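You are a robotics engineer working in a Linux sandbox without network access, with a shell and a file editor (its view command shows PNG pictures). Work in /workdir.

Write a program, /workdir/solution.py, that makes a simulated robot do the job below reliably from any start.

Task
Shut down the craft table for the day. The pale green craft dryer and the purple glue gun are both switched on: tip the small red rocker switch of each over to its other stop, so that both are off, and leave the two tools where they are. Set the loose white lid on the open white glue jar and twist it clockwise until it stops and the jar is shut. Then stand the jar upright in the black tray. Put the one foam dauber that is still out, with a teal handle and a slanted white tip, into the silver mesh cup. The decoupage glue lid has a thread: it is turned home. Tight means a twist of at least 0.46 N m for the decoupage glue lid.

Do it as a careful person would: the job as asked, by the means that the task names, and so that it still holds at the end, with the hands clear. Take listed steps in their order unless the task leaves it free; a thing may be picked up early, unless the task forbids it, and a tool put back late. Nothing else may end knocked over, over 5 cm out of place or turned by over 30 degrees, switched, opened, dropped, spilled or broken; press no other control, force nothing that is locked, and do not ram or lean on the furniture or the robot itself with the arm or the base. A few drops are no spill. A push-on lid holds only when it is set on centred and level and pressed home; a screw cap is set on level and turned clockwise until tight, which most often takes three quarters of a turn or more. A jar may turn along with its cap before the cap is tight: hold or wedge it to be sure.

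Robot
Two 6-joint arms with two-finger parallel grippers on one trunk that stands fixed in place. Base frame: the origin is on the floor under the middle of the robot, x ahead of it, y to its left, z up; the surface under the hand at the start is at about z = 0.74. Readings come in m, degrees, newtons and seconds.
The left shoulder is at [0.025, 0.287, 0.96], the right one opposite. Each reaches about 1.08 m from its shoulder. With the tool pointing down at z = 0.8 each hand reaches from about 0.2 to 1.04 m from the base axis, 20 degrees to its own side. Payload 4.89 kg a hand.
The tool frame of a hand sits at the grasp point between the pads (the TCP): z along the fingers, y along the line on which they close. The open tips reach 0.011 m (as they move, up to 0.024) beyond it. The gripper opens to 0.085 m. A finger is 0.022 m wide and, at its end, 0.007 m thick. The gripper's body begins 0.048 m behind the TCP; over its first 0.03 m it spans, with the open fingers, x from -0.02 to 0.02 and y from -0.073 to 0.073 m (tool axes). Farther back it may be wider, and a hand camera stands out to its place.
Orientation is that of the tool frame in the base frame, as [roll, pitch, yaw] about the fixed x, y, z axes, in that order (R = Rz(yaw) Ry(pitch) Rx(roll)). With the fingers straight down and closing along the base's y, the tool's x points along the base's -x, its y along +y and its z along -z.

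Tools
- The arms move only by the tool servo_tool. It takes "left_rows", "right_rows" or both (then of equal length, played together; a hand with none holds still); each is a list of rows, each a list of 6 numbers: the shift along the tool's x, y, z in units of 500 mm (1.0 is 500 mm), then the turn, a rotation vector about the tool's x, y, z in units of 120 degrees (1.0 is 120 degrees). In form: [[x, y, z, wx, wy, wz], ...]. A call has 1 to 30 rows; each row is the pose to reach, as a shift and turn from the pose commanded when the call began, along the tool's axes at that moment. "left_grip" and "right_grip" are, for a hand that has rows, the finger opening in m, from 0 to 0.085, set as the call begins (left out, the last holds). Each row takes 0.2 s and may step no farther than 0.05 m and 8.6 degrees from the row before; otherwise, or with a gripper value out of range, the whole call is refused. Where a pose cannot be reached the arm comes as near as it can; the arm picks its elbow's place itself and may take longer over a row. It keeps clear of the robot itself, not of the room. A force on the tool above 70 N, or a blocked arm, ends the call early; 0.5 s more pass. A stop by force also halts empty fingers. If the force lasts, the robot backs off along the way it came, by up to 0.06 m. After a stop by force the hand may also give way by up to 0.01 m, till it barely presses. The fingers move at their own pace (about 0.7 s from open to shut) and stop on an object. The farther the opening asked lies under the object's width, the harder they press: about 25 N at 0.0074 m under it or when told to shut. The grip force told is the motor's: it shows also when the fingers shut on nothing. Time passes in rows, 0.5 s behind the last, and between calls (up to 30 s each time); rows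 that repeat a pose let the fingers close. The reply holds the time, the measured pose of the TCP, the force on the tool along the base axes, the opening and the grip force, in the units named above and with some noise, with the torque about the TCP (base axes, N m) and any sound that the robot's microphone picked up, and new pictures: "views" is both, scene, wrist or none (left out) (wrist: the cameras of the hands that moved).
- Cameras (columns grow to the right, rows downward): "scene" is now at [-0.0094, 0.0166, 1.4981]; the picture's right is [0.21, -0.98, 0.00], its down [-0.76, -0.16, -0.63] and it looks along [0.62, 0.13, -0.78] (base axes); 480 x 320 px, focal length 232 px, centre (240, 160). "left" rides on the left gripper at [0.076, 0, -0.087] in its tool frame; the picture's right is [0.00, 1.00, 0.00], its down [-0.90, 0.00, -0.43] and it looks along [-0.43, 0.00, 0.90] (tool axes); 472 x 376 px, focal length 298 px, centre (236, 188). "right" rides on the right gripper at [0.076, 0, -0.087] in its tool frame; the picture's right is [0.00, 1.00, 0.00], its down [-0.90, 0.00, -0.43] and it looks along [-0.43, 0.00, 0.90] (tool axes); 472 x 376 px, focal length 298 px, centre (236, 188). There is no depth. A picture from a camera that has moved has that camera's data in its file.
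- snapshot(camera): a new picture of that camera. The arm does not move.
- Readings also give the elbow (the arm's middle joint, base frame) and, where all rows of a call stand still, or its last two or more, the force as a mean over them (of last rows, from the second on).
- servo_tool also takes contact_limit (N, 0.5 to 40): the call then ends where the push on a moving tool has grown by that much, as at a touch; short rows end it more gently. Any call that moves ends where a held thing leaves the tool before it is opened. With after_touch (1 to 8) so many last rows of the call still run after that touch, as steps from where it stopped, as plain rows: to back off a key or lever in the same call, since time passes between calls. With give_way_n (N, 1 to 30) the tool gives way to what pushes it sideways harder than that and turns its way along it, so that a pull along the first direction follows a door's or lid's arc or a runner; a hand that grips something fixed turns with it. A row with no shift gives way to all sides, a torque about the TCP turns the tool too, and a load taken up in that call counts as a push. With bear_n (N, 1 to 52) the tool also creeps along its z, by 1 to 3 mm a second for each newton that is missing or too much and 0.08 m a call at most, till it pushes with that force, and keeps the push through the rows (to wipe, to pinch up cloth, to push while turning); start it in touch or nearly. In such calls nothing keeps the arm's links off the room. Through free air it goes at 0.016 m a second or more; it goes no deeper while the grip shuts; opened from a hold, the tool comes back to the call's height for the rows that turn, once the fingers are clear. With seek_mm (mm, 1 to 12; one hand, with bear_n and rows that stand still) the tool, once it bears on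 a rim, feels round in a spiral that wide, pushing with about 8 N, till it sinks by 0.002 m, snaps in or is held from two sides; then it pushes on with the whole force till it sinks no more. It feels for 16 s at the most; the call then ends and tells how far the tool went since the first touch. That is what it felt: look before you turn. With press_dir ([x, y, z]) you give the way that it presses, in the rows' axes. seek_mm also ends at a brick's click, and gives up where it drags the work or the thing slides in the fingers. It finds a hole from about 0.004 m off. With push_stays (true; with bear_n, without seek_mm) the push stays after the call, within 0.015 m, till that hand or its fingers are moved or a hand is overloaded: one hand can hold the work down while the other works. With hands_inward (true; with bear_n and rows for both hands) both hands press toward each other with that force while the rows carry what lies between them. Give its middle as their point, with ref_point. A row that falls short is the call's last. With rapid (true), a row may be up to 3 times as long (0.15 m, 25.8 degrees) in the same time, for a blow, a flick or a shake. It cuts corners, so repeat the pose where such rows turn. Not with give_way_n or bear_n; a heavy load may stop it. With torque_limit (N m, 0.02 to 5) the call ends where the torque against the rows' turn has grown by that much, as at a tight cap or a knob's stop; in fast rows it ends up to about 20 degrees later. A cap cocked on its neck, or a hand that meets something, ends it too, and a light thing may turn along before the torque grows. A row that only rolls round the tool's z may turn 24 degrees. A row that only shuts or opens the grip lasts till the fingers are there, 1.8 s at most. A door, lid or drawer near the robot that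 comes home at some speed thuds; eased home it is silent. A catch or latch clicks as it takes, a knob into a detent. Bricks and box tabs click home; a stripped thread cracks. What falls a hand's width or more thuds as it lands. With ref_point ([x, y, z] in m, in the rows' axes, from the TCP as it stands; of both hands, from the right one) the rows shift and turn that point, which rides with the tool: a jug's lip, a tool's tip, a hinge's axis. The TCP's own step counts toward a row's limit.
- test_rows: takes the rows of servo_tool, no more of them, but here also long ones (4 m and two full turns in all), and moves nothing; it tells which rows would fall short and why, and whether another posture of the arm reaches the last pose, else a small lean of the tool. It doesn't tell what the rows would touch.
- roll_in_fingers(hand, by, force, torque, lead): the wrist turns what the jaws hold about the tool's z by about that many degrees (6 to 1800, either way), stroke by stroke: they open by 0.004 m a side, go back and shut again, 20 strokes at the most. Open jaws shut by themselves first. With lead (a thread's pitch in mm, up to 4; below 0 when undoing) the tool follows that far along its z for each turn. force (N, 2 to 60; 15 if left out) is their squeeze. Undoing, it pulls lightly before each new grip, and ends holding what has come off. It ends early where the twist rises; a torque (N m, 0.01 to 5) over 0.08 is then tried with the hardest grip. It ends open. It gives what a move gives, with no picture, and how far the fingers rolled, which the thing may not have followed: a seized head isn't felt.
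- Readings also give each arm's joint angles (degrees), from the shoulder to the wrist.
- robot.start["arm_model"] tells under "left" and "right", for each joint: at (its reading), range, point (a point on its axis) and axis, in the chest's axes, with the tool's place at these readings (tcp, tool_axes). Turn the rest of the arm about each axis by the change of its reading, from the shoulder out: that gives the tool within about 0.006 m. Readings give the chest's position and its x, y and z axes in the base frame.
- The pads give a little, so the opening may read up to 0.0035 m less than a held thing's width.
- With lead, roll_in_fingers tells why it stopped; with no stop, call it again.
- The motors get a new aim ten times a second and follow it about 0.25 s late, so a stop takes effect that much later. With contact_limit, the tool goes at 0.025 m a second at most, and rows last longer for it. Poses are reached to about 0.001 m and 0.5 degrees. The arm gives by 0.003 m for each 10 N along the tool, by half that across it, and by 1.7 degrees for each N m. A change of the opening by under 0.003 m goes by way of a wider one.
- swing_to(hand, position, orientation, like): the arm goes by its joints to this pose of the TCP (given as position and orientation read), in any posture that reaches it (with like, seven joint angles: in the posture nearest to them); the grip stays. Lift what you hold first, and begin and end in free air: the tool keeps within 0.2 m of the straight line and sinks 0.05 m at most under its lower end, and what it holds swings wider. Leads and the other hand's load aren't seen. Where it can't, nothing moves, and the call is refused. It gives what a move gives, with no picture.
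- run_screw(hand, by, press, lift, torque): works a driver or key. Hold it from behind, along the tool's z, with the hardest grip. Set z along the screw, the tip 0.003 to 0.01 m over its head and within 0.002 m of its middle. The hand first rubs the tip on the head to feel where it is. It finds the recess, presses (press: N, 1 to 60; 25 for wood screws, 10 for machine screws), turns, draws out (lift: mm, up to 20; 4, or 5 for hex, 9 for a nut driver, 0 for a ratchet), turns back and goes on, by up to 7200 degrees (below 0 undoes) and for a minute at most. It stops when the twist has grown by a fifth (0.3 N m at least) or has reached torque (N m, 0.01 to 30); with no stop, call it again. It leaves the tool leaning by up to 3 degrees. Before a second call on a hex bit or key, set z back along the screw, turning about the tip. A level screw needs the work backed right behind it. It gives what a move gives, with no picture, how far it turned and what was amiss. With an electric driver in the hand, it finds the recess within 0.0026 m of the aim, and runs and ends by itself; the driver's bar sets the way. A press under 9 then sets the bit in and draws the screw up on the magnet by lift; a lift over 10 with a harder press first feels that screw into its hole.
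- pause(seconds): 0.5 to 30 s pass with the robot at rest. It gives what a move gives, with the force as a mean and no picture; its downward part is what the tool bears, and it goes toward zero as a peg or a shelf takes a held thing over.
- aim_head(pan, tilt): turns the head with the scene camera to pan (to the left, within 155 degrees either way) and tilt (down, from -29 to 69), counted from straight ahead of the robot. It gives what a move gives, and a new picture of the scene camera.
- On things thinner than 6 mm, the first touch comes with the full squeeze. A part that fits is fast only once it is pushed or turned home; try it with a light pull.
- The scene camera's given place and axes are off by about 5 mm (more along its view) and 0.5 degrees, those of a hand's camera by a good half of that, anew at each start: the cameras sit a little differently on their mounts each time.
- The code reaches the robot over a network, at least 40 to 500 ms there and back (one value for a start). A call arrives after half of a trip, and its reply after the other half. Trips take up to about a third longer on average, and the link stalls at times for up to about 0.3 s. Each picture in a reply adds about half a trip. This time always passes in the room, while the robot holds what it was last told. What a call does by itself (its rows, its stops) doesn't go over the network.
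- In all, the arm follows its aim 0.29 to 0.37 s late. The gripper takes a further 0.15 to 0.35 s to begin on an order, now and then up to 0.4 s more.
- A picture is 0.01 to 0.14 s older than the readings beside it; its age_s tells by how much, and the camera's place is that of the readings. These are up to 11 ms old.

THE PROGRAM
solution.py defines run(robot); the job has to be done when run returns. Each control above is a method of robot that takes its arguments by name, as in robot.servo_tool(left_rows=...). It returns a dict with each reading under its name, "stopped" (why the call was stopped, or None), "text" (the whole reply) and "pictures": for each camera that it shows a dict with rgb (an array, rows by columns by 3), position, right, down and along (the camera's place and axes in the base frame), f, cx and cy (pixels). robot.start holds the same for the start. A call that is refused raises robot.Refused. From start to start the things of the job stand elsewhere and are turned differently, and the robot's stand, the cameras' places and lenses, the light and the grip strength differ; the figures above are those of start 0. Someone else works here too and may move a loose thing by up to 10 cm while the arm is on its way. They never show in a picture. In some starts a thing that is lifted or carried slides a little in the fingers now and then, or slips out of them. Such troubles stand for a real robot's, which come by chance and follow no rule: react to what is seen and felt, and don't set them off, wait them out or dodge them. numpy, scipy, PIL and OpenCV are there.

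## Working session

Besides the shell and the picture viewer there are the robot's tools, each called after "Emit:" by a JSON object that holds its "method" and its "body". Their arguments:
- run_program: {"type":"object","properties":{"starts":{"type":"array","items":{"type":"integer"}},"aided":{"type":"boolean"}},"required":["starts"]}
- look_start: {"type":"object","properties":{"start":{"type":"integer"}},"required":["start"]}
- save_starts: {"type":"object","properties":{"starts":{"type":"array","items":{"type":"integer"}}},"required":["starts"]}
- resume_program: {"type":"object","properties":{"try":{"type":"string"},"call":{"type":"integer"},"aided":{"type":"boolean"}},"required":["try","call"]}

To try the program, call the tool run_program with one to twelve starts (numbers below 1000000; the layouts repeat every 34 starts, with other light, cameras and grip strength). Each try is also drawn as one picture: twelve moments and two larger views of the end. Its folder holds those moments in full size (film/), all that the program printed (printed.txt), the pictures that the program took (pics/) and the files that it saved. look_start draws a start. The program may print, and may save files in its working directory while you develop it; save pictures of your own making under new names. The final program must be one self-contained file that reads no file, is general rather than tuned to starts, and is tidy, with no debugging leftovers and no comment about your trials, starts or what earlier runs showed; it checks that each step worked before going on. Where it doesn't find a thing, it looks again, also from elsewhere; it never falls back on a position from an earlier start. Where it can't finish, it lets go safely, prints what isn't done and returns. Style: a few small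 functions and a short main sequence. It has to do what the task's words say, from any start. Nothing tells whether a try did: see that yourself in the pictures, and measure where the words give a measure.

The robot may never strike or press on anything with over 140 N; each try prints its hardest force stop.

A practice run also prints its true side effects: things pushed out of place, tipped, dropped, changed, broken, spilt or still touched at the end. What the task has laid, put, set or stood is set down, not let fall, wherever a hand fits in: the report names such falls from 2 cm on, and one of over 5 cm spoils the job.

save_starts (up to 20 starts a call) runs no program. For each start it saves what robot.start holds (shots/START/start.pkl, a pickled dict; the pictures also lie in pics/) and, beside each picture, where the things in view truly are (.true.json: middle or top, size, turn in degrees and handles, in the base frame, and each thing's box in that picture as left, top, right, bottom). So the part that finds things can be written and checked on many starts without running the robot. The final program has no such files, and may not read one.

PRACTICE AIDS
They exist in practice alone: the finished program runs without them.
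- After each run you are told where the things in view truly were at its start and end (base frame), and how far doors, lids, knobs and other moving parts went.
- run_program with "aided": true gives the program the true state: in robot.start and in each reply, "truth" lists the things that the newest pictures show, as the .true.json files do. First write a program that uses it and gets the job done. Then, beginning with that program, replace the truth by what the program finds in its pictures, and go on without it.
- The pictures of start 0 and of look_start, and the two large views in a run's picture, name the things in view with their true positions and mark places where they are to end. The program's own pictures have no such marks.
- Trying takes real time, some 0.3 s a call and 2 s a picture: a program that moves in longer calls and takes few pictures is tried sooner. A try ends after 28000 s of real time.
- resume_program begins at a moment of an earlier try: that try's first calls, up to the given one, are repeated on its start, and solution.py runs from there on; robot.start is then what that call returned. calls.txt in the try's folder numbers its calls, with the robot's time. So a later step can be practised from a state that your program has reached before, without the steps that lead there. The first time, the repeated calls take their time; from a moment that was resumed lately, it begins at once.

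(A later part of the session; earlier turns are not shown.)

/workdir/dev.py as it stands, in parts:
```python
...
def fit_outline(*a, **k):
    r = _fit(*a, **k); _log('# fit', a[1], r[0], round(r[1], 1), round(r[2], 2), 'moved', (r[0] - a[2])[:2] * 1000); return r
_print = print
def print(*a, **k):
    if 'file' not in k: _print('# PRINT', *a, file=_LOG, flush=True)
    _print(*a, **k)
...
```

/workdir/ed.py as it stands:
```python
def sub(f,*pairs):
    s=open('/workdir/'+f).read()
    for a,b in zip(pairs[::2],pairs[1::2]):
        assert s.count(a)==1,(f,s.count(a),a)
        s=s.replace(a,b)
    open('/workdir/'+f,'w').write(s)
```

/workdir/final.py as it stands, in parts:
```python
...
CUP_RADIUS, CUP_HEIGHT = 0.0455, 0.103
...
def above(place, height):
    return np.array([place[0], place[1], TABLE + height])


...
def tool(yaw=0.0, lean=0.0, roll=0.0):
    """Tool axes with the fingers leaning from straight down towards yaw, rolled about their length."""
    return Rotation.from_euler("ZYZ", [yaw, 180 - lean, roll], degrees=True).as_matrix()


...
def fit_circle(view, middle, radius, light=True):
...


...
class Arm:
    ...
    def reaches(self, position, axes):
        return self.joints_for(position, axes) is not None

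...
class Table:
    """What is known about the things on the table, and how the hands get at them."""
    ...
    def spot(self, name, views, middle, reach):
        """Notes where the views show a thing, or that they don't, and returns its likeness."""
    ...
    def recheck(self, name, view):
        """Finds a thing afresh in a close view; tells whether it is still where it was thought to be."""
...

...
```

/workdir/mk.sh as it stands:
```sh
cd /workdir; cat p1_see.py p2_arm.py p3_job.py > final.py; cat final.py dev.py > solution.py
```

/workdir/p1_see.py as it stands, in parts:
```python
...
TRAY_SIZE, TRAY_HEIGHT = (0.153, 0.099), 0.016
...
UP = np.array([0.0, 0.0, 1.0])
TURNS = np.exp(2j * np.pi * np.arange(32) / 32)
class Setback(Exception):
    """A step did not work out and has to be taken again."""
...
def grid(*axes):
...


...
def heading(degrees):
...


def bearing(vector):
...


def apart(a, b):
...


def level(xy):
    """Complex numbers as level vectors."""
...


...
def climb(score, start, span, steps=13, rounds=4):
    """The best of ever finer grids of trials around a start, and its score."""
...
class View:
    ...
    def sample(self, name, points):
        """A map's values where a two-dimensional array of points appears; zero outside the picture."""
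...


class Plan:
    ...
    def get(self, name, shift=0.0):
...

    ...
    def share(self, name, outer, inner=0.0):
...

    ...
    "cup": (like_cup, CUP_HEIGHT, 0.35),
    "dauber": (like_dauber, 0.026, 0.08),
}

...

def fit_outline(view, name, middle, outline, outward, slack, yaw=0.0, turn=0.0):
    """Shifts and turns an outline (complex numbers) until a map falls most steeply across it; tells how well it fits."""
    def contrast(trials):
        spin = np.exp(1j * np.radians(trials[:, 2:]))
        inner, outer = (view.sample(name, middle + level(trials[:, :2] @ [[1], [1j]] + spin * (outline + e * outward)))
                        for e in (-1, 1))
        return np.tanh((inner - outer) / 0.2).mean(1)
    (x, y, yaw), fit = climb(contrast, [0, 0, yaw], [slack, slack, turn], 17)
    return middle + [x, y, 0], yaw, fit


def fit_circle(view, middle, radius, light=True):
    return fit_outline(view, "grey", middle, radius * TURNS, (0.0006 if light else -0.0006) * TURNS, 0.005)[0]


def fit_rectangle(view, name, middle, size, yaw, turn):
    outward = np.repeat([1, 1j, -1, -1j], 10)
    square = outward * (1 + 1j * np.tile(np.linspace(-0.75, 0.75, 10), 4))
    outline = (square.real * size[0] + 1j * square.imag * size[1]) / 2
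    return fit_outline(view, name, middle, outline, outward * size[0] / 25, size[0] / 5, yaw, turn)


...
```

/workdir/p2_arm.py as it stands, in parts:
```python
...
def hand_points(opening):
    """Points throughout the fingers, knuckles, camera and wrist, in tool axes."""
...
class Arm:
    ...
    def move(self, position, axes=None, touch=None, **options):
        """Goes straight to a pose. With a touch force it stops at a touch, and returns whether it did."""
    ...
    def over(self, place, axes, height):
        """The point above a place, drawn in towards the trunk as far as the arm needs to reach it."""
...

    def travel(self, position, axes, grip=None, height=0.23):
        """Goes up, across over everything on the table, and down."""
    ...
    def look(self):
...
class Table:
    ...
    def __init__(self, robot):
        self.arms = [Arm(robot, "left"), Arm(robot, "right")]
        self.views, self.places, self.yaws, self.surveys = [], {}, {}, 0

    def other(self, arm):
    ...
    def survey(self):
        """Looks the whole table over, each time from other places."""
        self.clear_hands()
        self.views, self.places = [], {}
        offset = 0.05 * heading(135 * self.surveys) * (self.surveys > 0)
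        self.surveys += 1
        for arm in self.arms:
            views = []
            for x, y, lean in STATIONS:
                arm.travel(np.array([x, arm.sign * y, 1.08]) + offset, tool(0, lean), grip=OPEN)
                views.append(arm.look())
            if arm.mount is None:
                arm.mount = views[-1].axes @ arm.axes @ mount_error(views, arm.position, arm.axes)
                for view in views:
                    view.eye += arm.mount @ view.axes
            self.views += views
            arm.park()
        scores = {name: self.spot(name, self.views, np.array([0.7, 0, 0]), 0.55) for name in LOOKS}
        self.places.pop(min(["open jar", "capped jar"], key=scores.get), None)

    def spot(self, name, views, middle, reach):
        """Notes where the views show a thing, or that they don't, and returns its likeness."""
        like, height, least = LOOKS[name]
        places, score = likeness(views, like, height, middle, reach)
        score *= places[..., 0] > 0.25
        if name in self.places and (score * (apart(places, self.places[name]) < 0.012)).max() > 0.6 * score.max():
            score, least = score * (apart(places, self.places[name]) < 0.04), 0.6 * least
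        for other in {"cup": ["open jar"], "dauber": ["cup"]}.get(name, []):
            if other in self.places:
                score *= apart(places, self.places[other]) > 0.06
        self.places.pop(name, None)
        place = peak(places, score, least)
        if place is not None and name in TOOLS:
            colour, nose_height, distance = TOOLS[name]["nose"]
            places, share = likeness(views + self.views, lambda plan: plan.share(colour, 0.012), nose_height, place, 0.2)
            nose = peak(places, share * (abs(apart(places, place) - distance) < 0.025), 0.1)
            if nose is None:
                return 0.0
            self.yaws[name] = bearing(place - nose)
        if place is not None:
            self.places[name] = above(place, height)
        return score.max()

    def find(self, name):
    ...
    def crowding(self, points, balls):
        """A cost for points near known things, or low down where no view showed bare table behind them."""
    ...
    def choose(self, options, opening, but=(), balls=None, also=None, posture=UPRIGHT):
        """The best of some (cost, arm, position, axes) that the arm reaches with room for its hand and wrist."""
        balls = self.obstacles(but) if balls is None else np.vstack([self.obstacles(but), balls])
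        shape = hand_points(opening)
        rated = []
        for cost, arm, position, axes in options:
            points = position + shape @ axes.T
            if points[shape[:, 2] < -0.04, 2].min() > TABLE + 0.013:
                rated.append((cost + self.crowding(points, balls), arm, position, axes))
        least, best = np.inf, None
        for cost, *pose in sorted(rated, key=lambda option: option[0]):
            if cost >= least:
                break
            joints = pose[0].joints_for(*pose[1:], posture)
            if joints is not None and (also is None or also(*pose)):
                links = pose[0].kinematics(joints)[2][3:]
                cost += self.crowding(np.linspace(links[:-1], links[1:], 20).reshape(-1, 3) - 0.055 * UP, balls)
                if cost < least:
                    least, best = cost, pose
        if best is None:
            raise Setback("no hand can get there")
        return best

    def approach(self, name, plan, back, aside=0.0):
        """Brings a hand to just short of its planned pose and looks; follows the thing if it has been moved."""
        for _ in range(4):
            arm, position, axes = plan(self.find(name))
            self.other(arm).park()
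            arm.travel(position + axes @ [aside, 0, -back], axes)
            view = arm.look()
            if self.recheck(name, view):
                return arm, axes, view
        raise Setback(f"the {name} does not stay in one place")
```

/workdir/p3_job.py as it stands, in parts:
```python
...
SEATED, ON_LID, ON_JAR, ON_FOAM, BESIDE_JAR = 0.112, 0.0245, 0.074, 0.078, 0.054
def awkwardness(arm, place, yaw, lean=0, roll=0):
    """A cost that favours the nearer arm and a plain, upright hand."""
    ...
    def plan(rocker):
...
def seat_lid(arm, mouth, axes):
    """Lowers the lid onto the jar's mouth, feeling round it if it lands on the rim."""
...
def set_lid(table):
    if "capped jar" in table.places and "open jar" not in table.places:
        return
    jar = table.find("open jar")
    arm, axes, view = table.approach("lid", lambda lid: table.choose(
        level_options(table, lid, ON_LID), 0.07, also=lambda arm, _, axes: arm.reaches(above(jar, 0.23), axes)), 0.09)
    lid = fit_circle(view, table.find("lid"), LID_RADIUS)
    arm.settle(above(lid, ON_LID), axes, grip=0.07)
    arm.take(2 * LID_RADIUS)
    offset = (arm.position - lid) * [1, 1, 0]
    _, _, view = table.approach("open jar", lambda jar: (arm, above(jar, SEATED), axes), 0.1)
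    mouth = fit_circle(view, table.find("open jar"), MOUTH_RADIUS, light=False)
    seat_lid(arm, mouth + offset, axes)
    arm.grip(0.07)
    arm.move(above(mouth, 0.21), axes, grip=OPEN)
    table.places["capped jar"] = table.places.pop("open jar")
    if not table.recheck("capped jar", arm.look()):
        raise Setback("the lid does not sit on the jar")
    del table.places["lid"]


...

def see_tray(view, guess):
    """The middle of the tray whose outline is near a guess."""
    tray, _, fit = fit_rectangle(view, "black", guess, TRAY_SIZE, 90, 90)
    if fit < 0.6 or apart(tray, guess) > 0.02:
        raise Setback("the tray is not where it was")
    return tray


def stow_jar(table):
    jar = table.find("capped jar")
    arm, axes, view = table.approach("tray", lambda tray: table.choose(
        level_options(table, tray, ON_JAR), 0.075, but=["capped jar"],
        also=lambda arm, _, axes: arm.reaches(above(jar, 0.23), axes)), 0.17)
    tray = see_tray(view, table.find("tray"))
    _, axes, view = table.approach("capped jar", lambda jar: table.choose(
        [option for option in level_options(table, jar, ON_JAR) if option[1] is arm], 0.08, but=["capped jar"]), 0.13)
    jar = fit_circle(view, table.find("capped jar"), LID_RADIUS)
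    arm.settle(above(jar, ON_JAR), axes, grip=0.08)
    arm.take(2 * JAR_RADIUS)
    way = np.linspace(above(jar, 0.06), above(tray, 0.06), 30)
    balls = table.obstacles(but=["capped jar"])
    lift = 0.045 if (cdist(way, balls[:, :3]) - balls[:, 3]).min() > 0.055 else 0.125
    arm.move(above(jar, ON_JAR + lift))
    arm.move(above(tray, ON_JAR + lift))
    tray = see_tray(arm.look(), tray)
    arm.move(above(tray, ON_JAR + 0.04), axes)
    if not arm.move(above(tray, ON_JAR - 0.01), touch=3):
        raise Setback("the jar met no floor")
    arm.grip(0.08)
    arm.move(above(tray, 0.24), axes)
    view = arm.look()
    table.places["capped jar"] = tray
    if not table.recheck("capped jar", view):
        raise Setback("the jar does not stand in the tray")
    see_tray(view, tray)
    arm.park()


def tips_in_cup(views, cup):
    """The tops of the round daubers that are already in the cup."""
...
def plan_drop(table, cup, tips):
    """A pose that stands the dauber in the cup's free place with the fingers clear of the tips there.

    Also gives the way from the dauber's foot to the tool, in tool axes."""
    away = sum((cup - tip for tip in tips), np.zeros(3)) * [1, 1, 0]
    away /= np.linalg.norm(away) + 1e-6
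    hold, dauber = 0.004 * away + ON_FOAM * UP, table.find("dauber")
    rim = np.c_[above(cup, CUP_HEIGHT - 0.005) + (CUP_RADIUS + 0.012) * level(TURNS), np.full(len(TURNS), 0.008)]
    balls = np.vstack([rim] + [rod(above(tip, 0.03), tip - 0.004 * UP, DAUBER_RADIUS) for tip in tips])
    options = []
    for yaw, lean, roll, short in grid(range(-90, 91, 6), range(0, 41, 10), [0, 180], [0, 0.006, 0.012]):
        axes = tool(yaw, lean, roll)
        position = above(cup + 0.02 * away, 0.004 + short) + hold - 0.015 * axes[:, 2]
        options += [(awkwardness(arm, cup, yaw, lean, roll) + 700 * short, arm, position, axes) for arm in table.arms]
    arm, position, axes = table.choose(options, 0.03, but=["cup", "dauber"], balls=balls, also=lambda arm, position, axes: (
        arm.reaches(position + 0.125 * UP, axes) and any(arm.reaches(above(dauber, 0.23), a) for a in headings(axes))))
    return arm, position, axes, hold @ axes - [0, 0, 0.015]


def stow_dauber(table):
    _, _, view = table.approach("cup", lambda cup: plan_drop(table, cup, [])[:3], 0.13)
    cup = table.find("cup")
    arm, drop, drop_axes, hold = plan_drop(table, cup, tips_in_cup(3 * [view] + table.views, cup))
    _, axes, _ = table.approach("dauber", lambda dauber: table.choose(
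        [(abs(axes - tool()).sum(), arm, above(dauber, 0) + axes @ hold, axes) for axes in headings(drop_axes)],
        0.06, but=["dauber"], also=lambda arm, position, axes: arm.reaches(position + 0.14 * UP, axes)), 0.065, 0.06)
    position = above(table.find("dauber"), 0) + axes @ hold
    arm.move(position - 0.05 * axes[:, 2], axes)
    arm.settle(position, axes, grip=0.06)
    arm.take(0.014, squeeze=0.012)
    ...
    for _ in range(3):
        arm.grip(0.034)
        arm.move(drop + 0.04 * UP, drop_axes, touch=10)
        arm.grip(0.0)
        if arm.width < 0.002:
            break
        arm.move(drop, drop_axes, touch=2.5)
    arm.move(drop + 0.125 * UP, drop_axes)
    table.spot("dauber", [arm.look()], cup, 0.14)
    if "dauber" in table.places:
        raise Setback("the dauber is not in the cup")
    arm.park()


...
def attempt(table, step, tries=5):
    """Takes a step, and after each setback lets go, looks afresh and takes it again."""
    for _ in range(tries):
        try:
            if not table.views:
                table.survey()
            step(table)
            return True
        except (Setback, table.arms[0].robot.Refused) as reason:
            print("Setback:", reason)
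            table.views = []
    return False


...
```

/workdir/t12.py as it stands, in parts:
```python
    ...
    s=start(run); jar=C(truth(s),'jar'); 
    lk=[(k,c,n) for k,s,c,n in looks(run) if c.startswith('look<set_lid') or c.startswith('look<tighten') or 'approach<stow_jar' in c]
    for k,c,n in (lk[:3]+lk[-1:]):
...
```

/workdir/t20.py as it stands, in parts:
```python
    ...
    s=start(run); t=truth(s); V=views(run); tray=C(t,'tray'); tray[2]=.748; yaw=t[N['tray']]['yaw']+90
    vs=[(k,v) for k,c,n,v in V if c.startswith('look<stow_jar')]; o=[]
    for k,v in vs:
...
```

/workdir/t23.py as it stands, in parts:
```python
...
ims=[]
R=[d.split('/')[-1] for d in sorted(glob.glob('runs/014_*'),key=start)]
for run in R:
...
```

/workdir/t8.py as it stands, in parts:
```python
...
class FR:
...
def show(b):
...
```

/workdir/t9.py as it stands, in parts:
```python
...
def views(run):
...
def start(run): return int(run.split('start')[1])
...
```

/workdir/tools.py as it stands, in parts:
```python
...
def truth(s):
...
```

View /workdir/o.png

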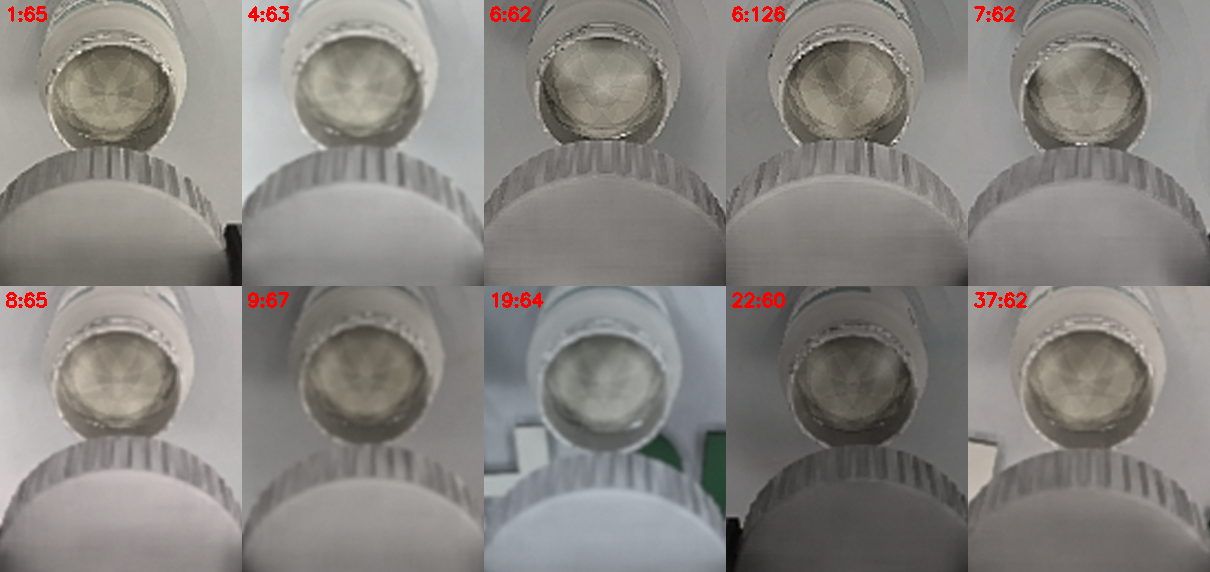

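```bash
cd /workdir; cat > t24.py <<'E'
from t17 import *
from t8 import FR,show
import time
def table(run,upto=10):
    V=views(run); S=[v for k,c,n,v in V[:10]]; T=F.Table(FR(start(run)%34)); T.views=S
    for n in F.LOOKS: T.spot(n,S,np.array([.7,0,0]),.55)
    return T,V
if __name__=='__main__':
  T,V=table('014_start22'); print(T.places['cup']); A=T.arms[0]
  for k,c,n,v in [x for x in V if 'approach<stow_d' in x[1]][:3]:
    T.recheck('cup',v); cup=T.places['cup']; tips=tips_in_cup(3*[v]+T.views,cup); print(cup,fit_circle(v,cup,CUP_RADIUS),[np.round((t-above(cup,0))*1000) for t in tips])
  for lean in (0,10,20,30,40,50):
    print(lean,[round(max(x for x in np.arange(.8,1.2,.002) if A.reaches(np.array([x,.235,z]),tool(5,lean))),3) for z in (.84,.95,.965)])
E
python3 t24.py 2>&1 | grep -v Warn
```

```text
[1.  0.2 0.8]
[1.  0.2 0.8] [1.  0.2 0.8] [array([18., 10., 88.]), array([  4., -20.,  68.])]
[1.  0.2 0.8] [1.  0.2 0.8] [array([14.,  8., 93.]), array([ -2., -20.,  73.])]
[1.  0.2 0.8] [1.  0.2 0.8] [array([14.,  8., 93.]), array([ -2., -20.,  73.])]
0 [np.float64(0.954), np.float64(0.93), np.float64(0.924)]
10 [np.float64(0.996), np.float64(0.974), np.float64(0.97)]
20 [np.float64(1.034), np.float64(1.018), np.float64(1.014)]
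30 [np.float64(1.068), np.float64(1.054), np.float64(1.052)]
40 [np.float64(1.092), np.float64(1.084), np.float64(1.082)]
50 [np.float64(1.108), np.float64(1.106), np.float64(1.104)]
```

```bash
cd /workdir; python3 - <<'E'
from ed import sub
sub('p1_see.py',
'''def fit_outline(view, name, middle, outline, outward, slack, yaw=0.0, turn=0.0):
    """Shifts and turns an outline (complex numbers) until a map falls most steeply across it; tells how well it fits."""''',
'''def fit_outline(view, name, middle, outline, outward, slack, yaw=0.0, turn=0.0):
    """Shifts and turns an outline (complex numbers) until a map falls most steeply across it."""''',
'''    (x, y, yaw), fit = climb(contrast, [0, 0, yaw], [slack, slack, turn], 17)
    return middle + [x, y, 0], yaw, fit''','''    (x, y, yaw), _ = climb(contrast, [0, 0, yaw], [slack, slack, turn], 25)
    return middle + [x, y, 0], yaw''',
'(0.0006 if light else -0.0006) * TURNS, 0.005)[0]','(0.0006 if light else -0.0006) * TURNS, 0.008)[0]',
'''def fit_rectangle(view, name, middle, size, yaw, turn):
    outward = np.repeat([1, 1j, -1, -1j], 10)
    square = outward * (1 + 1j * np.tile(np.linspace(-0.75, 0.75, 10), 4))
    outline = (square.real * size[0] + 1j * square.imag * size[1]) / 2
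''','''def rectangle(size):
    """Points along a rectangle's sides, and the outward direction at each."""
    outward = np.repeat([1, 1j, -1, -1j], 10)
    square = outward * (1 + 1j * np.tile(np.linspace(-0.75, 0.75, 10), 4))
    return (square.real * size[0] + 1j * square.imag * size[1]) / 2, outward


def fit_rectangle(view, name, middle, size, yaw, turn):
    outline, outward = rectangle(size)
''',
'''    "dauber": (like_dauber, 0.026, 0.08),
}''','''    "blue tub": (lambda plan: plan.share("blue", 0.032), 0.04, 0.4),
    "dauber": (like_dauber, 0.026, 0.12),
}
MISTAKEN = {"cup": ["open jar"], "dauber": ["cup", "blue tub"]}''')
sub('dev.py',"round(r[2], 2), 'moved'","'moved'")
sub('p2_arm.py','{"cup": ["open jar"], "dauber": ["cup"]}.get(name, [])','MISTAKEN.get(name, [])',
'''        self.views, self.places, self.yaws, self.surveys = [], {}, {}, 0
''','''        self.views, self.places, self.yaws = [], {}, {}
        self.setbacks, self.chance = 0, np.random.default_rng(0)
''',
'''        """Looks the whole table over, each time from other places."""''','''        """Looks the whole table over, after each setback from other places."""''',
'''        offset = 0.05 * heading(135 * self.surveys) * (self.surveys > 0)
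        self.surveys += 1
''','''        offset = 0.05 * heading(135 * self.setbacks) * (self.setbacks > 0)
''',
'''        """The best of some (cost, arm, position, axes) that the arm reaches with room for its hand and wrist."""''',
'''        """The best of some (cost, arm, position, axes) that the arm reaches with room for its hand and wrist.

        After setbacks chance has a say, so that the same thing isn't tried again and again."""''',
'''                rated.append((cost + self.crowding(points, balls), arm, position, axes))''',
'''                cost += self.crowding(points, balls) + self.chance.uniform(0, self.setbacks)
                rated.append((cost, arm, position, axes))''',
'''    def approach(self, name, plan, back, aside=0.0):''','''    def approach(self, name, plan, back, aside=0.0, height=0.23):''',
'arm.travel(position + axes @ [aside, 0, -back], axes)','arm.travel(position + axes @ [aside, 0, -back], axes, height=height)')
sub('p3_job.py','(arm, above(jar, SEATED), axes), 0.1)','(arm, above(jar, SEATED), axes), 0.04, -0.04, 0.15)',
'''    seat_lid(arm, mouth + offset, axes)''','''    arm.move(above(mouth, SEATED + 0.03), axes)
    seat_lid(arm, mouth + offset, axes)''',
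'''def see_tray(view, guess):
    """The middle of the tray whose outline is near a guess."""
    tray, _, fit = fit_rectangle(view, "black", guess, TRAY_SIZE, 90, 90)
    if fit < 0.6 or apart(tray, guess) > 0.02:
        raise Setback("the tray is not where it was")
    return tray
''','''def check_tray(view, earlier, tray, yaw):
    """Makes sure that the tray's edges, as far as a jar over it leaves them in sight, are where they were."""
    outline, outward = (level(a * np.exp(1j * np.radians(yaw))) for a in rectangle(TRAY_SIZE))
    sides = tray + outline + np.multiply.outer([-0.012, 0.012], outward)
    now, before = (np.subtract(*v.sample("black", sides)) for v in (view, earlier))
    if np.average(now, weights=before.clip(0.01) * (outline @ view.axes[1] < -0.02)) < 0.6:
        raise Setback("the tray is not where it was")
''',
'''    arm, axes, view = table.approach("tray",''','''    arm, axes, tray_view = table.approach("tray",''',
'''    tray = see_tray(view, table.find("tray"))''','''    tray, yaw = fit_rectangle(tray_view, "black", table.find("tray"), TRAY_SIZE, 90, 90)''',
'''    tray = see_tray(arm.look(), tray)
    arm.move(above(tray, ON_JAR + 0.04), axes)''','''    check_tray(arm.look(), tray_view, tray, yaw)
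    arm.move(above(tray, ON_JAR + 0.03), axes)''',
'''    see_tray(view, tray)''','''    check_tray(view, tray_view, tray, yaw)''',
'''    hold, dauber = 0.004 * away + ON_FOAM * UP, table.find("dauber")
''','''    spot, dauber = above(cup + 0.02 * away, 0.004), table.find("dauber")
''',
'''    for yaw, lean, roll, short in grid(range(-90, 91, 6), range(0, 41, 10), [0, 180], [0, 0.006, 0.012]):
        axes = tool(yaw, lean, roll)
        position = above(cup + 0.02 * away, 0.004 + short) + hold - 0.015 * axes[:, 2]
        options += [(awkwardness(arm, cup, yaw, lean, roll) + 700 * short, arm, position, axes) for arm in table.arms]
''','''    for yaw, lean, askew, aside, short in grid([-25, 0, 25], range(0, 41, 10), [-12, -6, 0, 6, 12], [0, 0.004], [0, 0.008, 0.016]):
        across = (bearing(away) + askew + 90) % 180 - 90
        axes = tool(yaw, lean, yaw - across)
        position = spot + aside * away + (ON_FOAM + short) * UP - 0.015 * axes[:, 2]
        options += [(awkwardness(arm, cup, yaw, lean) + 700 * short, arm, position, axes) for arm in table.arms]
''',
'''    return arm, position, axes, hold @ axes - [0, 0, 0.015]
''','''    return arm, position, axes, np.r_[(position - spot)[:2], ON_FOAM - 0.015 * axes[2, 2]] @ axes
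''',
'''    _, _, view = table.approach("cup", lambda cup: plan_drop(table, cup, [])[:3], 0.13)
''','''    arm = table.arms[int(table.find("cup")[1] < 0)]
    _, _, view = table.approach("cup", lambda cup: (arm, arm.over(cup, tool(0, 5), 0.23), tool(0, 5)), 0.0)
''',
'''    table.spot("dauber", [arm.look()], cup, 0.14)
    if "dauber" in table.places:
''','''    if table.spot("dauber", [arm.look()], cup, 0.14) > 0.3:
''',
'''    for _ in range(tries):
        try:
            if not table.views:''','''    for table.setbacks in range(tries):
        try:
            if not table.views:''')
E
sh mk.sh; cat > t25.py <<'E'
from t24 import *
import glob
rng=np.random.default_rng(0)
def sc(view,earlier,tray,yaw):
    outline, outward = (level(a * np.exp(1j * np.radians(yaw))) for a in rectangle(TRAY_SIZE))
    sides = tray + outline + np.multiply.outer([-0.012, 0.012], outward)
    now, before = (np.subtract(*v.sample("black", sides)) for v in (view, earlier))
    return np.average(now, weights=before.clip(0.01) * (outline @ view.axes[1] < -0.02))
import copy
for run in [d.split('/')[-1] for d in sorted(glob.glob('runs/014_*'),key=start)]:
    s=start(run); T,V=table(run); t=truth(s%34); o=[]
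    tv=[v for k,c,n,v in V if 'approach<stow_jar' in c]
    if tv:
        tray,yaw=fit_rectangle(tv[0],'black',T.places['tray'],TRAY_SIZE,90,90)
        for v in [v for k,c,n,v in V if c.startswith('look<stow_jar')][:2]:
            o.append(f'{sc(v,tv[0],tray,yaw):.2f}')
        m=[]
        v=[v for k,c,n,v in V if c.startswith('look<stow_jar')][0]
        for a in range(0,360,30):
            w=copy.copy(v); w.eye=v.eye+.025*heading(a); m.append(sc(w,tv[0],tray,yaw))
        o.append(f'moved<{max(m):.2f}')
    o.append(f"tub {T.spot('blue tub',T.views,np.array([.7,0,0]),.55):.2f} {np.round(T.places.get('blue tub',np.zeros(3))[:2]-C(t,'cup')[:2],3).tolist()}")
    cv=[v for k,c,n,v in V if 'approach<stow_d' in c][0]; T.recheck('cup',cv); cup=T.places['cup']; t0=time.time()
    b=plan_drop(T,cup,tips_in_cup(3*[cv]+T.views,cup)); c=C(t,'cup'); sg=1 if t[N['cup']]['yaw']<0 else -1; pts=b[1]+hand_points(.034)@b[2].T; g=[]
    for d,top in (([-.016,-.011],.833),([-.001,.019],.813)):
        r=np.maximum(apart(pts,c+sg*np.r_[d,0])-.0155,0); g.append(np.hypot(r,np.maximum(pts[:,2]-top,0)).min()*1000)
    for w in (.014,.034): pts=b[1]+hand_points(w)@b[2].T; g.append((.0445-apart(pts[pts[:,2]<.843],c)).min()*1000)
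    print(s,*o,show(b),np.round((b[1]-above(cup,0))*1000),np.round(b[3]*1000),'gaps',np.round(g,1),round(time.time()-t0))
E
python3 t25.py 2>&1 | grep -v -i warn
```

```text
1 0.73 0.81 moved<0.75 tub 0.91 [0.096, -0.044] l(0,20,25) [ 15. -12. 104.] [-28.  11. -87.] gaps [ 5.  12.5  2.5 -3.7] 5
4 1.00 1.00 moved<0.47 tub 0.91 [0.095, -0.044] l(-32,0,0) [ 20. -13.  97.] [ -4.  -0. -93.] gaps [ 6.4  9.7  2.5 -3.3] 2
6 1.00 1.00 moved<0.67 tub 0.90 [0.091, -0.041] l(-21,0,0) [ 21. -11.  97.] [ -4.  -0. -93.] gaps [ 9.6  6.4  2.6 -3.4] 2
7 1.00 1.00 moved<0.62 tub 0.90 [0.094, -0.043] l(-26,0,0) [ 17. -11.  97.] [ -0.   0. -93.] gaps [ 5.4  5.7  4.1 -2.4] 2
8 0.97 0.96 moved<0.44 tub 0.91 [0.094, -0.042] l(-32,0,0) [ 20. -13.  97.] [ -4.  -0. -93.] gaps [ 5.2  8.6  4.2 -1.6] 2
9 1.00 1.00 moved<0.64 tub 0.89 [0.091, -0.041] l(-34,0,0) [ 20. -13.  97.] [ -4.   0. -93.] gaps [ 4.9  9.3  3.8 -2. ] 2
10 tub 0.90 [0.091, -0.042] l(-18,0,0) [23. -8. 97.] [ -4.   0. -93.] gaps [ 9.8  5.4  2.9 -3. ] 2
19 1.00 1.00 moved<0.60 tub 0.88 [0.09, -0.041] l(-32,0,0) [ 20. -13.  97.] [ -4.  -0. -93.] gaps [ 4.8  8.2  4.4 -1.6] 2
22 1.00 1.00 moved<0.60 tub 0.94 [-0.125, -0.023] l(0,20,18) [-23.   8.  96.] [-25.   8. -88.] gaps [ 2.9  3.4  2.4 -4.2] 3
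Traceback (most recent call last):
  File "/workdir/t25.py", line 24, in <module>
    b=plan_drop(T,cup,tips_in_cup(3*[cv]+T.views,cup)); c=C(t,'cup'); sg=1 if t[N['cup']]['yaw']<0 else -1; pts=b[1]+hand_points(.034)@b[2].T; g=[]
  File "/workdir/final.py", line 787, in plan_drop
    spot, dauber = above(cup + 0.02 * away, 0.004), table.find("dauber")
                                                    ~~~~~~~~~~^^^^^^^^^^
  File "/workdir/final.py", line 519, in find
    raise Setback(f"the {name} is not to be seen")
final.Setback: the dauber is not to be seen
```

```bash
cd /workdir && wc -l p1_see.py p2_arm.py p3_job.py dev.py mk.sh && cat p1_see.py
```

```text
  267 p1_see.py
  316 p2_arm.py
  285 p3_job.py
   43 dev.py
    1 mk.sh
  912 total
"""Shuts down the craft table: both tools off, the jar shut and in the tray, the dauber in the cup."""
import cv2
import numpy as np
from scipy import ndimage
from scipy.spatial.distance import cdist
from scipy.spatial.transform import Rotation

# Lengths are in metres; a "height" counts from the table top.
TABLE = 0.74
LID_RADIUS, LID_HEIGHT = 0.0252, 0.015
JAR_RADIUS, MOUTH_RADIUS, JAR_HEIGHT, CAPPED_HEIGHT = 0.028, 0.0208, 0.096, 0.101
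CUP_RADIUS, CUP_HEIGHT = 0.0455, 0.103
DAUBER_RADIUS, DAUBER_HEIGHT = 0.0155, 0.098
TRAY_SIZE, TRAY_HEIGHT = (0.153, 0.099), 0.016
ROCKER_SIZE = (0.021, 0.013)

UP = np.array([0.0, 0.0, 1.0])
TURNS = np.exp(2j * np.pi * np.arange(32) / 32)


class Setback(Exception):
    """A step did not work out and has to be taken again."""


# ---------------------------------------------------------------- geometry

def grid(*axes):
    return np.stack(np.meshgrid(*axes, indexing="ij"), -1).reshape(-1, len(axes))


def ramp(value, zero, one):
    return np.clip((value - zero) / (one - zero), 0, 1)


def above(place, height):
    return np.array([place[0], place[1], TABLE + height])


def heading(degrees):
    return np.array([np.cos(np.radians(degrees)), np.sin(np.radians(degrees)), 0.0])


def bearing(vector):
    return np.degrees(np.arctan2(vector[1], vector[0]))


def apart(a, b):
    return np.linalg.norm((a - b)[..., :2], axis=-1)


def level(xy):
    """Complex numbers as level vectors."""
    return np.stack([xy.real, xy.imag, np.zeros(xy.shape)], -1)


def tool(yaw=0.0, lean=0.0, roll=0.0):
    """Tool axes with the fingers leaning from straight down towards yaw, rolled about their length."""
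    return Rotation.from_euler("ZYZ", [yaw, 180 - lean, roll], degrees=True).as_matrix()


def climb(score, start, span, steps=13, rounds=4):
    """The best of ever finer grids of trials around a start, and its score."""
    best, span = np.array(start, float), np.array(span, float)
    for _ in range(rounds):
        trials = best + grid(*[np.linspace(-s, s, steps) if s else [0] for s in span])
        values = score(trials)
        best, span = trials[np.argmax(values)], span * 3 / (steps - 1)
    return best, values.max()


# ---------------------------------------------------------------- seeing

class View:
    """A hand camera's picture, balanced on the white table and sorted into colours."""

    def __init__(self, picture):
        self.eye = np.array(picture["position"])
        self.axes = np.array([picture[key] for key in ("right", "down", "along")])
        self.focal, self.centre = picture["f"], np.array([picture["cx"], picture["cy"]]) - 0.5
        rgb = np.asarray(picture["rgb"], np.float32)
        light = rgb.sum(2)
        rgb = rgb / np.median(rgb[light >= np.percentile(light, 65)], axis=0)
        grey = rgb.mean(2)
        r, g, b = cv2.split(cv2.GaussianBlur(rgb, (0, 0), 0.8) + 0.03)
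        across, down = (np.indices(grey.shape)[::-1].T - self.centre).T / self.focal
        clear = np.float32((down < 0.12) | (abs(across) < 0.3) & (down < 0.55))
        self.maps = dict(
            grey=grey, soft=cv2.GaussianBlur(grey, (0, 0), 1.2), clear=clear,
            bare=cv2.erode(clear * (g > 0.65) * (abs(r / b - 1) < 0.15), np.ones((5, 5))),
            black=ramp(grey, 0.42, 0.3) * ramp(r / g, 1.12, 1.05),
            mesh=ramp(abs(r / b - 1), 0.2, 0.12) * ramp(g, 0.22, 0.3) * ramp(g, 0.88, 0.75),
            cream=ramp(g / b, 1.02, 1.05) * ramp(r / g, 0.97, 1.0) * ramp(r / b, 1.4, 1.25) * ramp(g, 0.3, 0.4),
            blue=ramp(b / r, 1.15, 1.35),
            teal=ramp(b / r, 1.15, 1.35) * ramp(b / g, 1.0, 1.08) * ramp(g / r, 1.1, 1.2) * ramp(g, 0.58, 0.48),
            mint=ramp(2 * g / (r + b), 1.02, 1.04) * ramp(g, 0.55, 0.7),
            purple=ramp(b / g, 1.15, 1.3) * ramp(r / g, 1.05, 1.15) * ramp(b / r, 0.95, 1.05),
            orange=ramp(r / g, 1.3, 1.5) * ramp(g / b, 1.4, 1.7),
            red=ramp(r / g, 1.6, 2.2) * ramp(g / b, 1.6, 1.35),
            rocker=ramp(r, 0.25, 0.7) * ramp(r / g, 1.0, 1.3),
            lamp=cv2.erode(np.minimum(r - b, g / 2), np.ones((3, 3))))

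    def sample(self, name, points):
        """A map's values where a two-dimensional array of points appears; zero outside the picture."""
        local = (points - self.eye) @ self.axes.T
        pixel = np.float32(self.centre + self.focal * local[..., :2] / np.maximum(local[..., 2:], 1e-3))
        return cv2.remap(self.maps[name], pixel[..., 0], pixel[..., 1], cv2.INTER_LINEAR)


class Plan:
    """A view redrawn from straight above, true for whatever is at one height."""
    STEP = 0.002

    def __init__(self, view, places, height):
        self.view, self.points = view, places + height * UP

    def get(self, name, shift=0.0):
        return self.view.sample(name, self.points + shift)

    def mean(self, image, outer, inner=0.0):
        reach = np.arange(-round(outer / self.STEP), round(outer / self.STEP) + 1) * self.STEP
        distance = np.hypot(reach, reach[:, None])
        kernel = np.float32((distance <= outer) & (distance >= inner))
        return cv2.filter2D(image, -1, kernel / kernel.sum())

    def share(self, name, outer, inner=0.0):
        return self.mean(self.get(name), outer, inner)

    def beside(self, image, offset):
        shift = np.float32([[1, 0, offset.imag / self.STEP], [0, 1, offset.real / self.STEP]])
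        return cv2.warpAffine(image, shift, image.shape[::-1], flags=cv2.INTER_LINEAR | cv2.WARP_INVERSE_MAP)

    def disc(self, radius):
        """How much of a circle is lighter inside than outside, or has a faint but crisp edge."""
        grey = self.get("soft")
        core, inner, outer = (np.array([self.beside(grey, (radius + e) * t) for t in TURNS]) for e in (-0.006, -0.002, 0.002))
        crisp = ramp(abs(inner - outer) - abs(core - inner), 0.002, 0.015)
        return np.maximum(ramp(inner - outer, 0.01, 0.06), crisp).mean(0)

    def rim(self, radius):
        """How much of a circle has an edge along it."""
        dx, dy = (self.get("grey", d) - self.get("grey", -d) for d in 0.0007 * np.eye(3)[:2])
        xx, yy, xy = (ndimage.gaussian_filter(a, 0.5) for a in (dx * dx, dy * dy, dx * dy))
        cos, sin = np.array([xx - yy, 2 * xy]) / (xx + yy + 0.0004)
        along = [self.beside(np.float32(cos * (t * t).real + sin * (t * t).imag), radius * t) for t in TURNS]
        return ramp(np.array(along), 0.1, 0.7).mean(0)


def like_lid(plan):
    grey = plan.get("soft")
    blotches = plan.mean(abs(grey - plan.mean(grey, 0.006)), 0.02)
    bulge = plan.mean(grey, 0.01) - plan.mean(grey, 0.021, 0.017)
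    flat = ramp(blotches, 0.02, 0.008) * ramp(bulge, 0.045, 0.015)
    return plan.disc(LID_RADIUS) ** 3 * flat * ramp(plan.mean(grey, 0.02), 0.7, 0.85)


def like_open_jar(plan):
    hollow = plan.share("grey", 0.026, 0.022) - plan.share("grey", 0.02, 0.016)
    return plan.rim(MOUTH_RADIUS) ** 2 * ramp(plan.share("cream", 0.019), 0.2, 0.6) * ramp(hollow, -0.08, 0.0)


def like_cup(plan):
    return plan.rim(CUP_RADIUS) ** 2 * ramp(plan.share("mesh", 0.042), 0.2, 0.45)


def like_dauber(plan):
    towards = (plan.view.eye - plan.points) * [1, 1, 0]
    front = plan.get("teal", 0.012 * towards / np.linalg.norm(towards + 1e-9, axis=2, keepdims=True))
    return plan.mean(front, 0.014) * ramp(plan.share("blue", 0.045, 0.03), 0.25, 0.08)


def like_tip(plan):
    grey = plan.get("soft")
    return plan.disc(0.015) ** 3 * ramp(plan.mean(abs(grey - plan.mean(grey, 0.004)), 0.011), 0.04, 0.015)


def like_tray(plan):
    filled = ramp(plan.share("black", 0.045), 0.6, 0.9)
    return plan.share("black", 0.08) * filled * ramp(plan.share("bare", 0.12, 0.095), 0.15, 0.35)


def like_dryer(plan):
    return plan.share("red", 0.009) * ramp(plan.share("mint", 0.035, 0.015), 0.05, 0.25)


def like_gun(plan):
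    on_base = ramp(plan.share("black", 0.025, 0.012), 0.05, 0.2)
    return plan.share("red", 0.009) * on_base * ramp(plan.share("purple", 0.058), 0.005, 0.03)


# name: (how it looks, at what height, least likeness)
LOOKS = {
    "dryer": (like_dryer, 0.063, 0.2),
    "gun": (like_gun, 0.014, 0.12),
    "lid": (like_lid, LID_HEIGHT, 0.65),
    "open jar": (like_open_jar, JAR_HEIGHT, 0.42),
    "capped jar": (like_lid, CAPPED_HEIGHT, 0.55),
    "tray": (like_tray, TRAY_HEIGHT / 2, 0.3),
    "cup": (like_cup, CUP_HEIGHT, 0.35),
    "blue tub": (lambda plan: plan.share("blue", 0.032), 0.04, 0.4),
    "dauber": (like_dauber, 0.026, 0.12),
}
MISTAKEN = {"cup": ["open jar"], "dauber": ["cup", "blue tub"]}


def likeness(views, like, height, middle, reach):
    """Places on the table within reach of a middle, and how much the views agree that the thing is there."""
    span = np.arange(-reach - 0.06, reach + 0.06, Plan.STEP)
    places = above(middle, 0) + level(span[:, None] + 1j * span)
    total = count = 0
    for view in views:
        plan = Plan(view, places, height)
        seen = ramp(plan.share("clear", 0.02), 0.7, 1)
        total, count = total + seen * ndimage.maximum_filter(like(plan).clip(0), 3) ** 1.5, count + seen
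    return places, (total / (count + 0.3)) ** (1 / 1.5) * (apart(places, middle) < reach)


def peak(places, score, least):
    """The middle of the highest peak of a score, or None if it is too low."""
    if score.max() < least:
        return None
    top = places[np.unravel_index(score.argmax(), score.shape)]
    weight = np.maximum(score - 0.8 * score.max(), 0) * (apart(places, top) < 0.04)
    return np.tensordot(weight, places, 2) / weight.sum()


def fit_outline(view, name, middle, outline, outward, slack, yaw=0.0, turn=0.0):
    """Shifts and turns an outline (complex numbers) until a map falls most steeply across it."""
    def contrast(trials):
        spin = np.exp(1j * np.radians(trials[:, 2:]))
        inner, outer = (view.sample(name, middle + level(trials[:, :2] @ [[1], [1j]] + spin * (outline + e * outward)))
                        for e in (-1, 1))
        return np.tanh((inner - outer) / 0.2).mean(1)
    (x, y, yaw), _ = climb(contrast, [0, 0, yaw], [slack, slack, turn], 25)
    return middle + [x, y, 0], yaw


def fit_circle(view, middle, radius, light=True):
    return fit_outline(view, "grey", middle, radius * TURNS, (0.0006 if light else -0.0006) * TURNS, 0.008)[0]


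def rectangle(size):
    """Points along a rectangle's sides, and the outward direction at each."""
    outward = np.repeat([1, 1j, -1, -1j], 10)
    square = outward * (1 + 1j * np.tile(np.linspace(-0.75, 0.75, 10), 4))
    return (square.real * size[0] + 1j * square.imag * size[1]) / 2, outward


def fit_rectangle(view, name, middle, size, yaw, turn):
    outline, outward = rectangle(size)
    return fit_outline(view, name, middle, outline, outward * size[0] / 25, size[0] / 5, yaw, turn)


def mount_error(views, position, axes):
    """How far a camera sits from its stated place, judged by where its own open fingertips appear."""
    view = views[-1]
    view.maps["fingers"] = np.sqrt(cv2.GaussianBlur(np.max([v.maps["grey"] for v in views], 0).clip(0, 1), (0, 0), 0.8))
    edge = np.vstack([grid([0.0083], np.linspace(0.0445, 0.0485, 8), [0.0105]),
                      grid(np.linspace(-0.007, 0.003, 8), [0.0425], [0.0105])])
    outward = np.repeat([[0.75, 0, 0.66], [0, -1, 0]], 8, axis=0)
    edge, outward = (np.vstack([a, a * [1, -1, 1]]) for a in (edge, outward))

    def contrast(shifts, reach):
        outer, inner = (view.sample("fingers", position + (edge + e * outward - shifts[:, None]) @ axes.T)
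                        for e in (reach, -reach))
        return (outer - inner).mean(1)
    rough, _ = climb(lambda shifts: contrast(shifts, 0.0012), np.zeros(3), [0.014] * 3, 23, 1)
    return climb(lambda shifts: contrast(shifts, 0.0006), rough, [0.003] * 3)[0]
```

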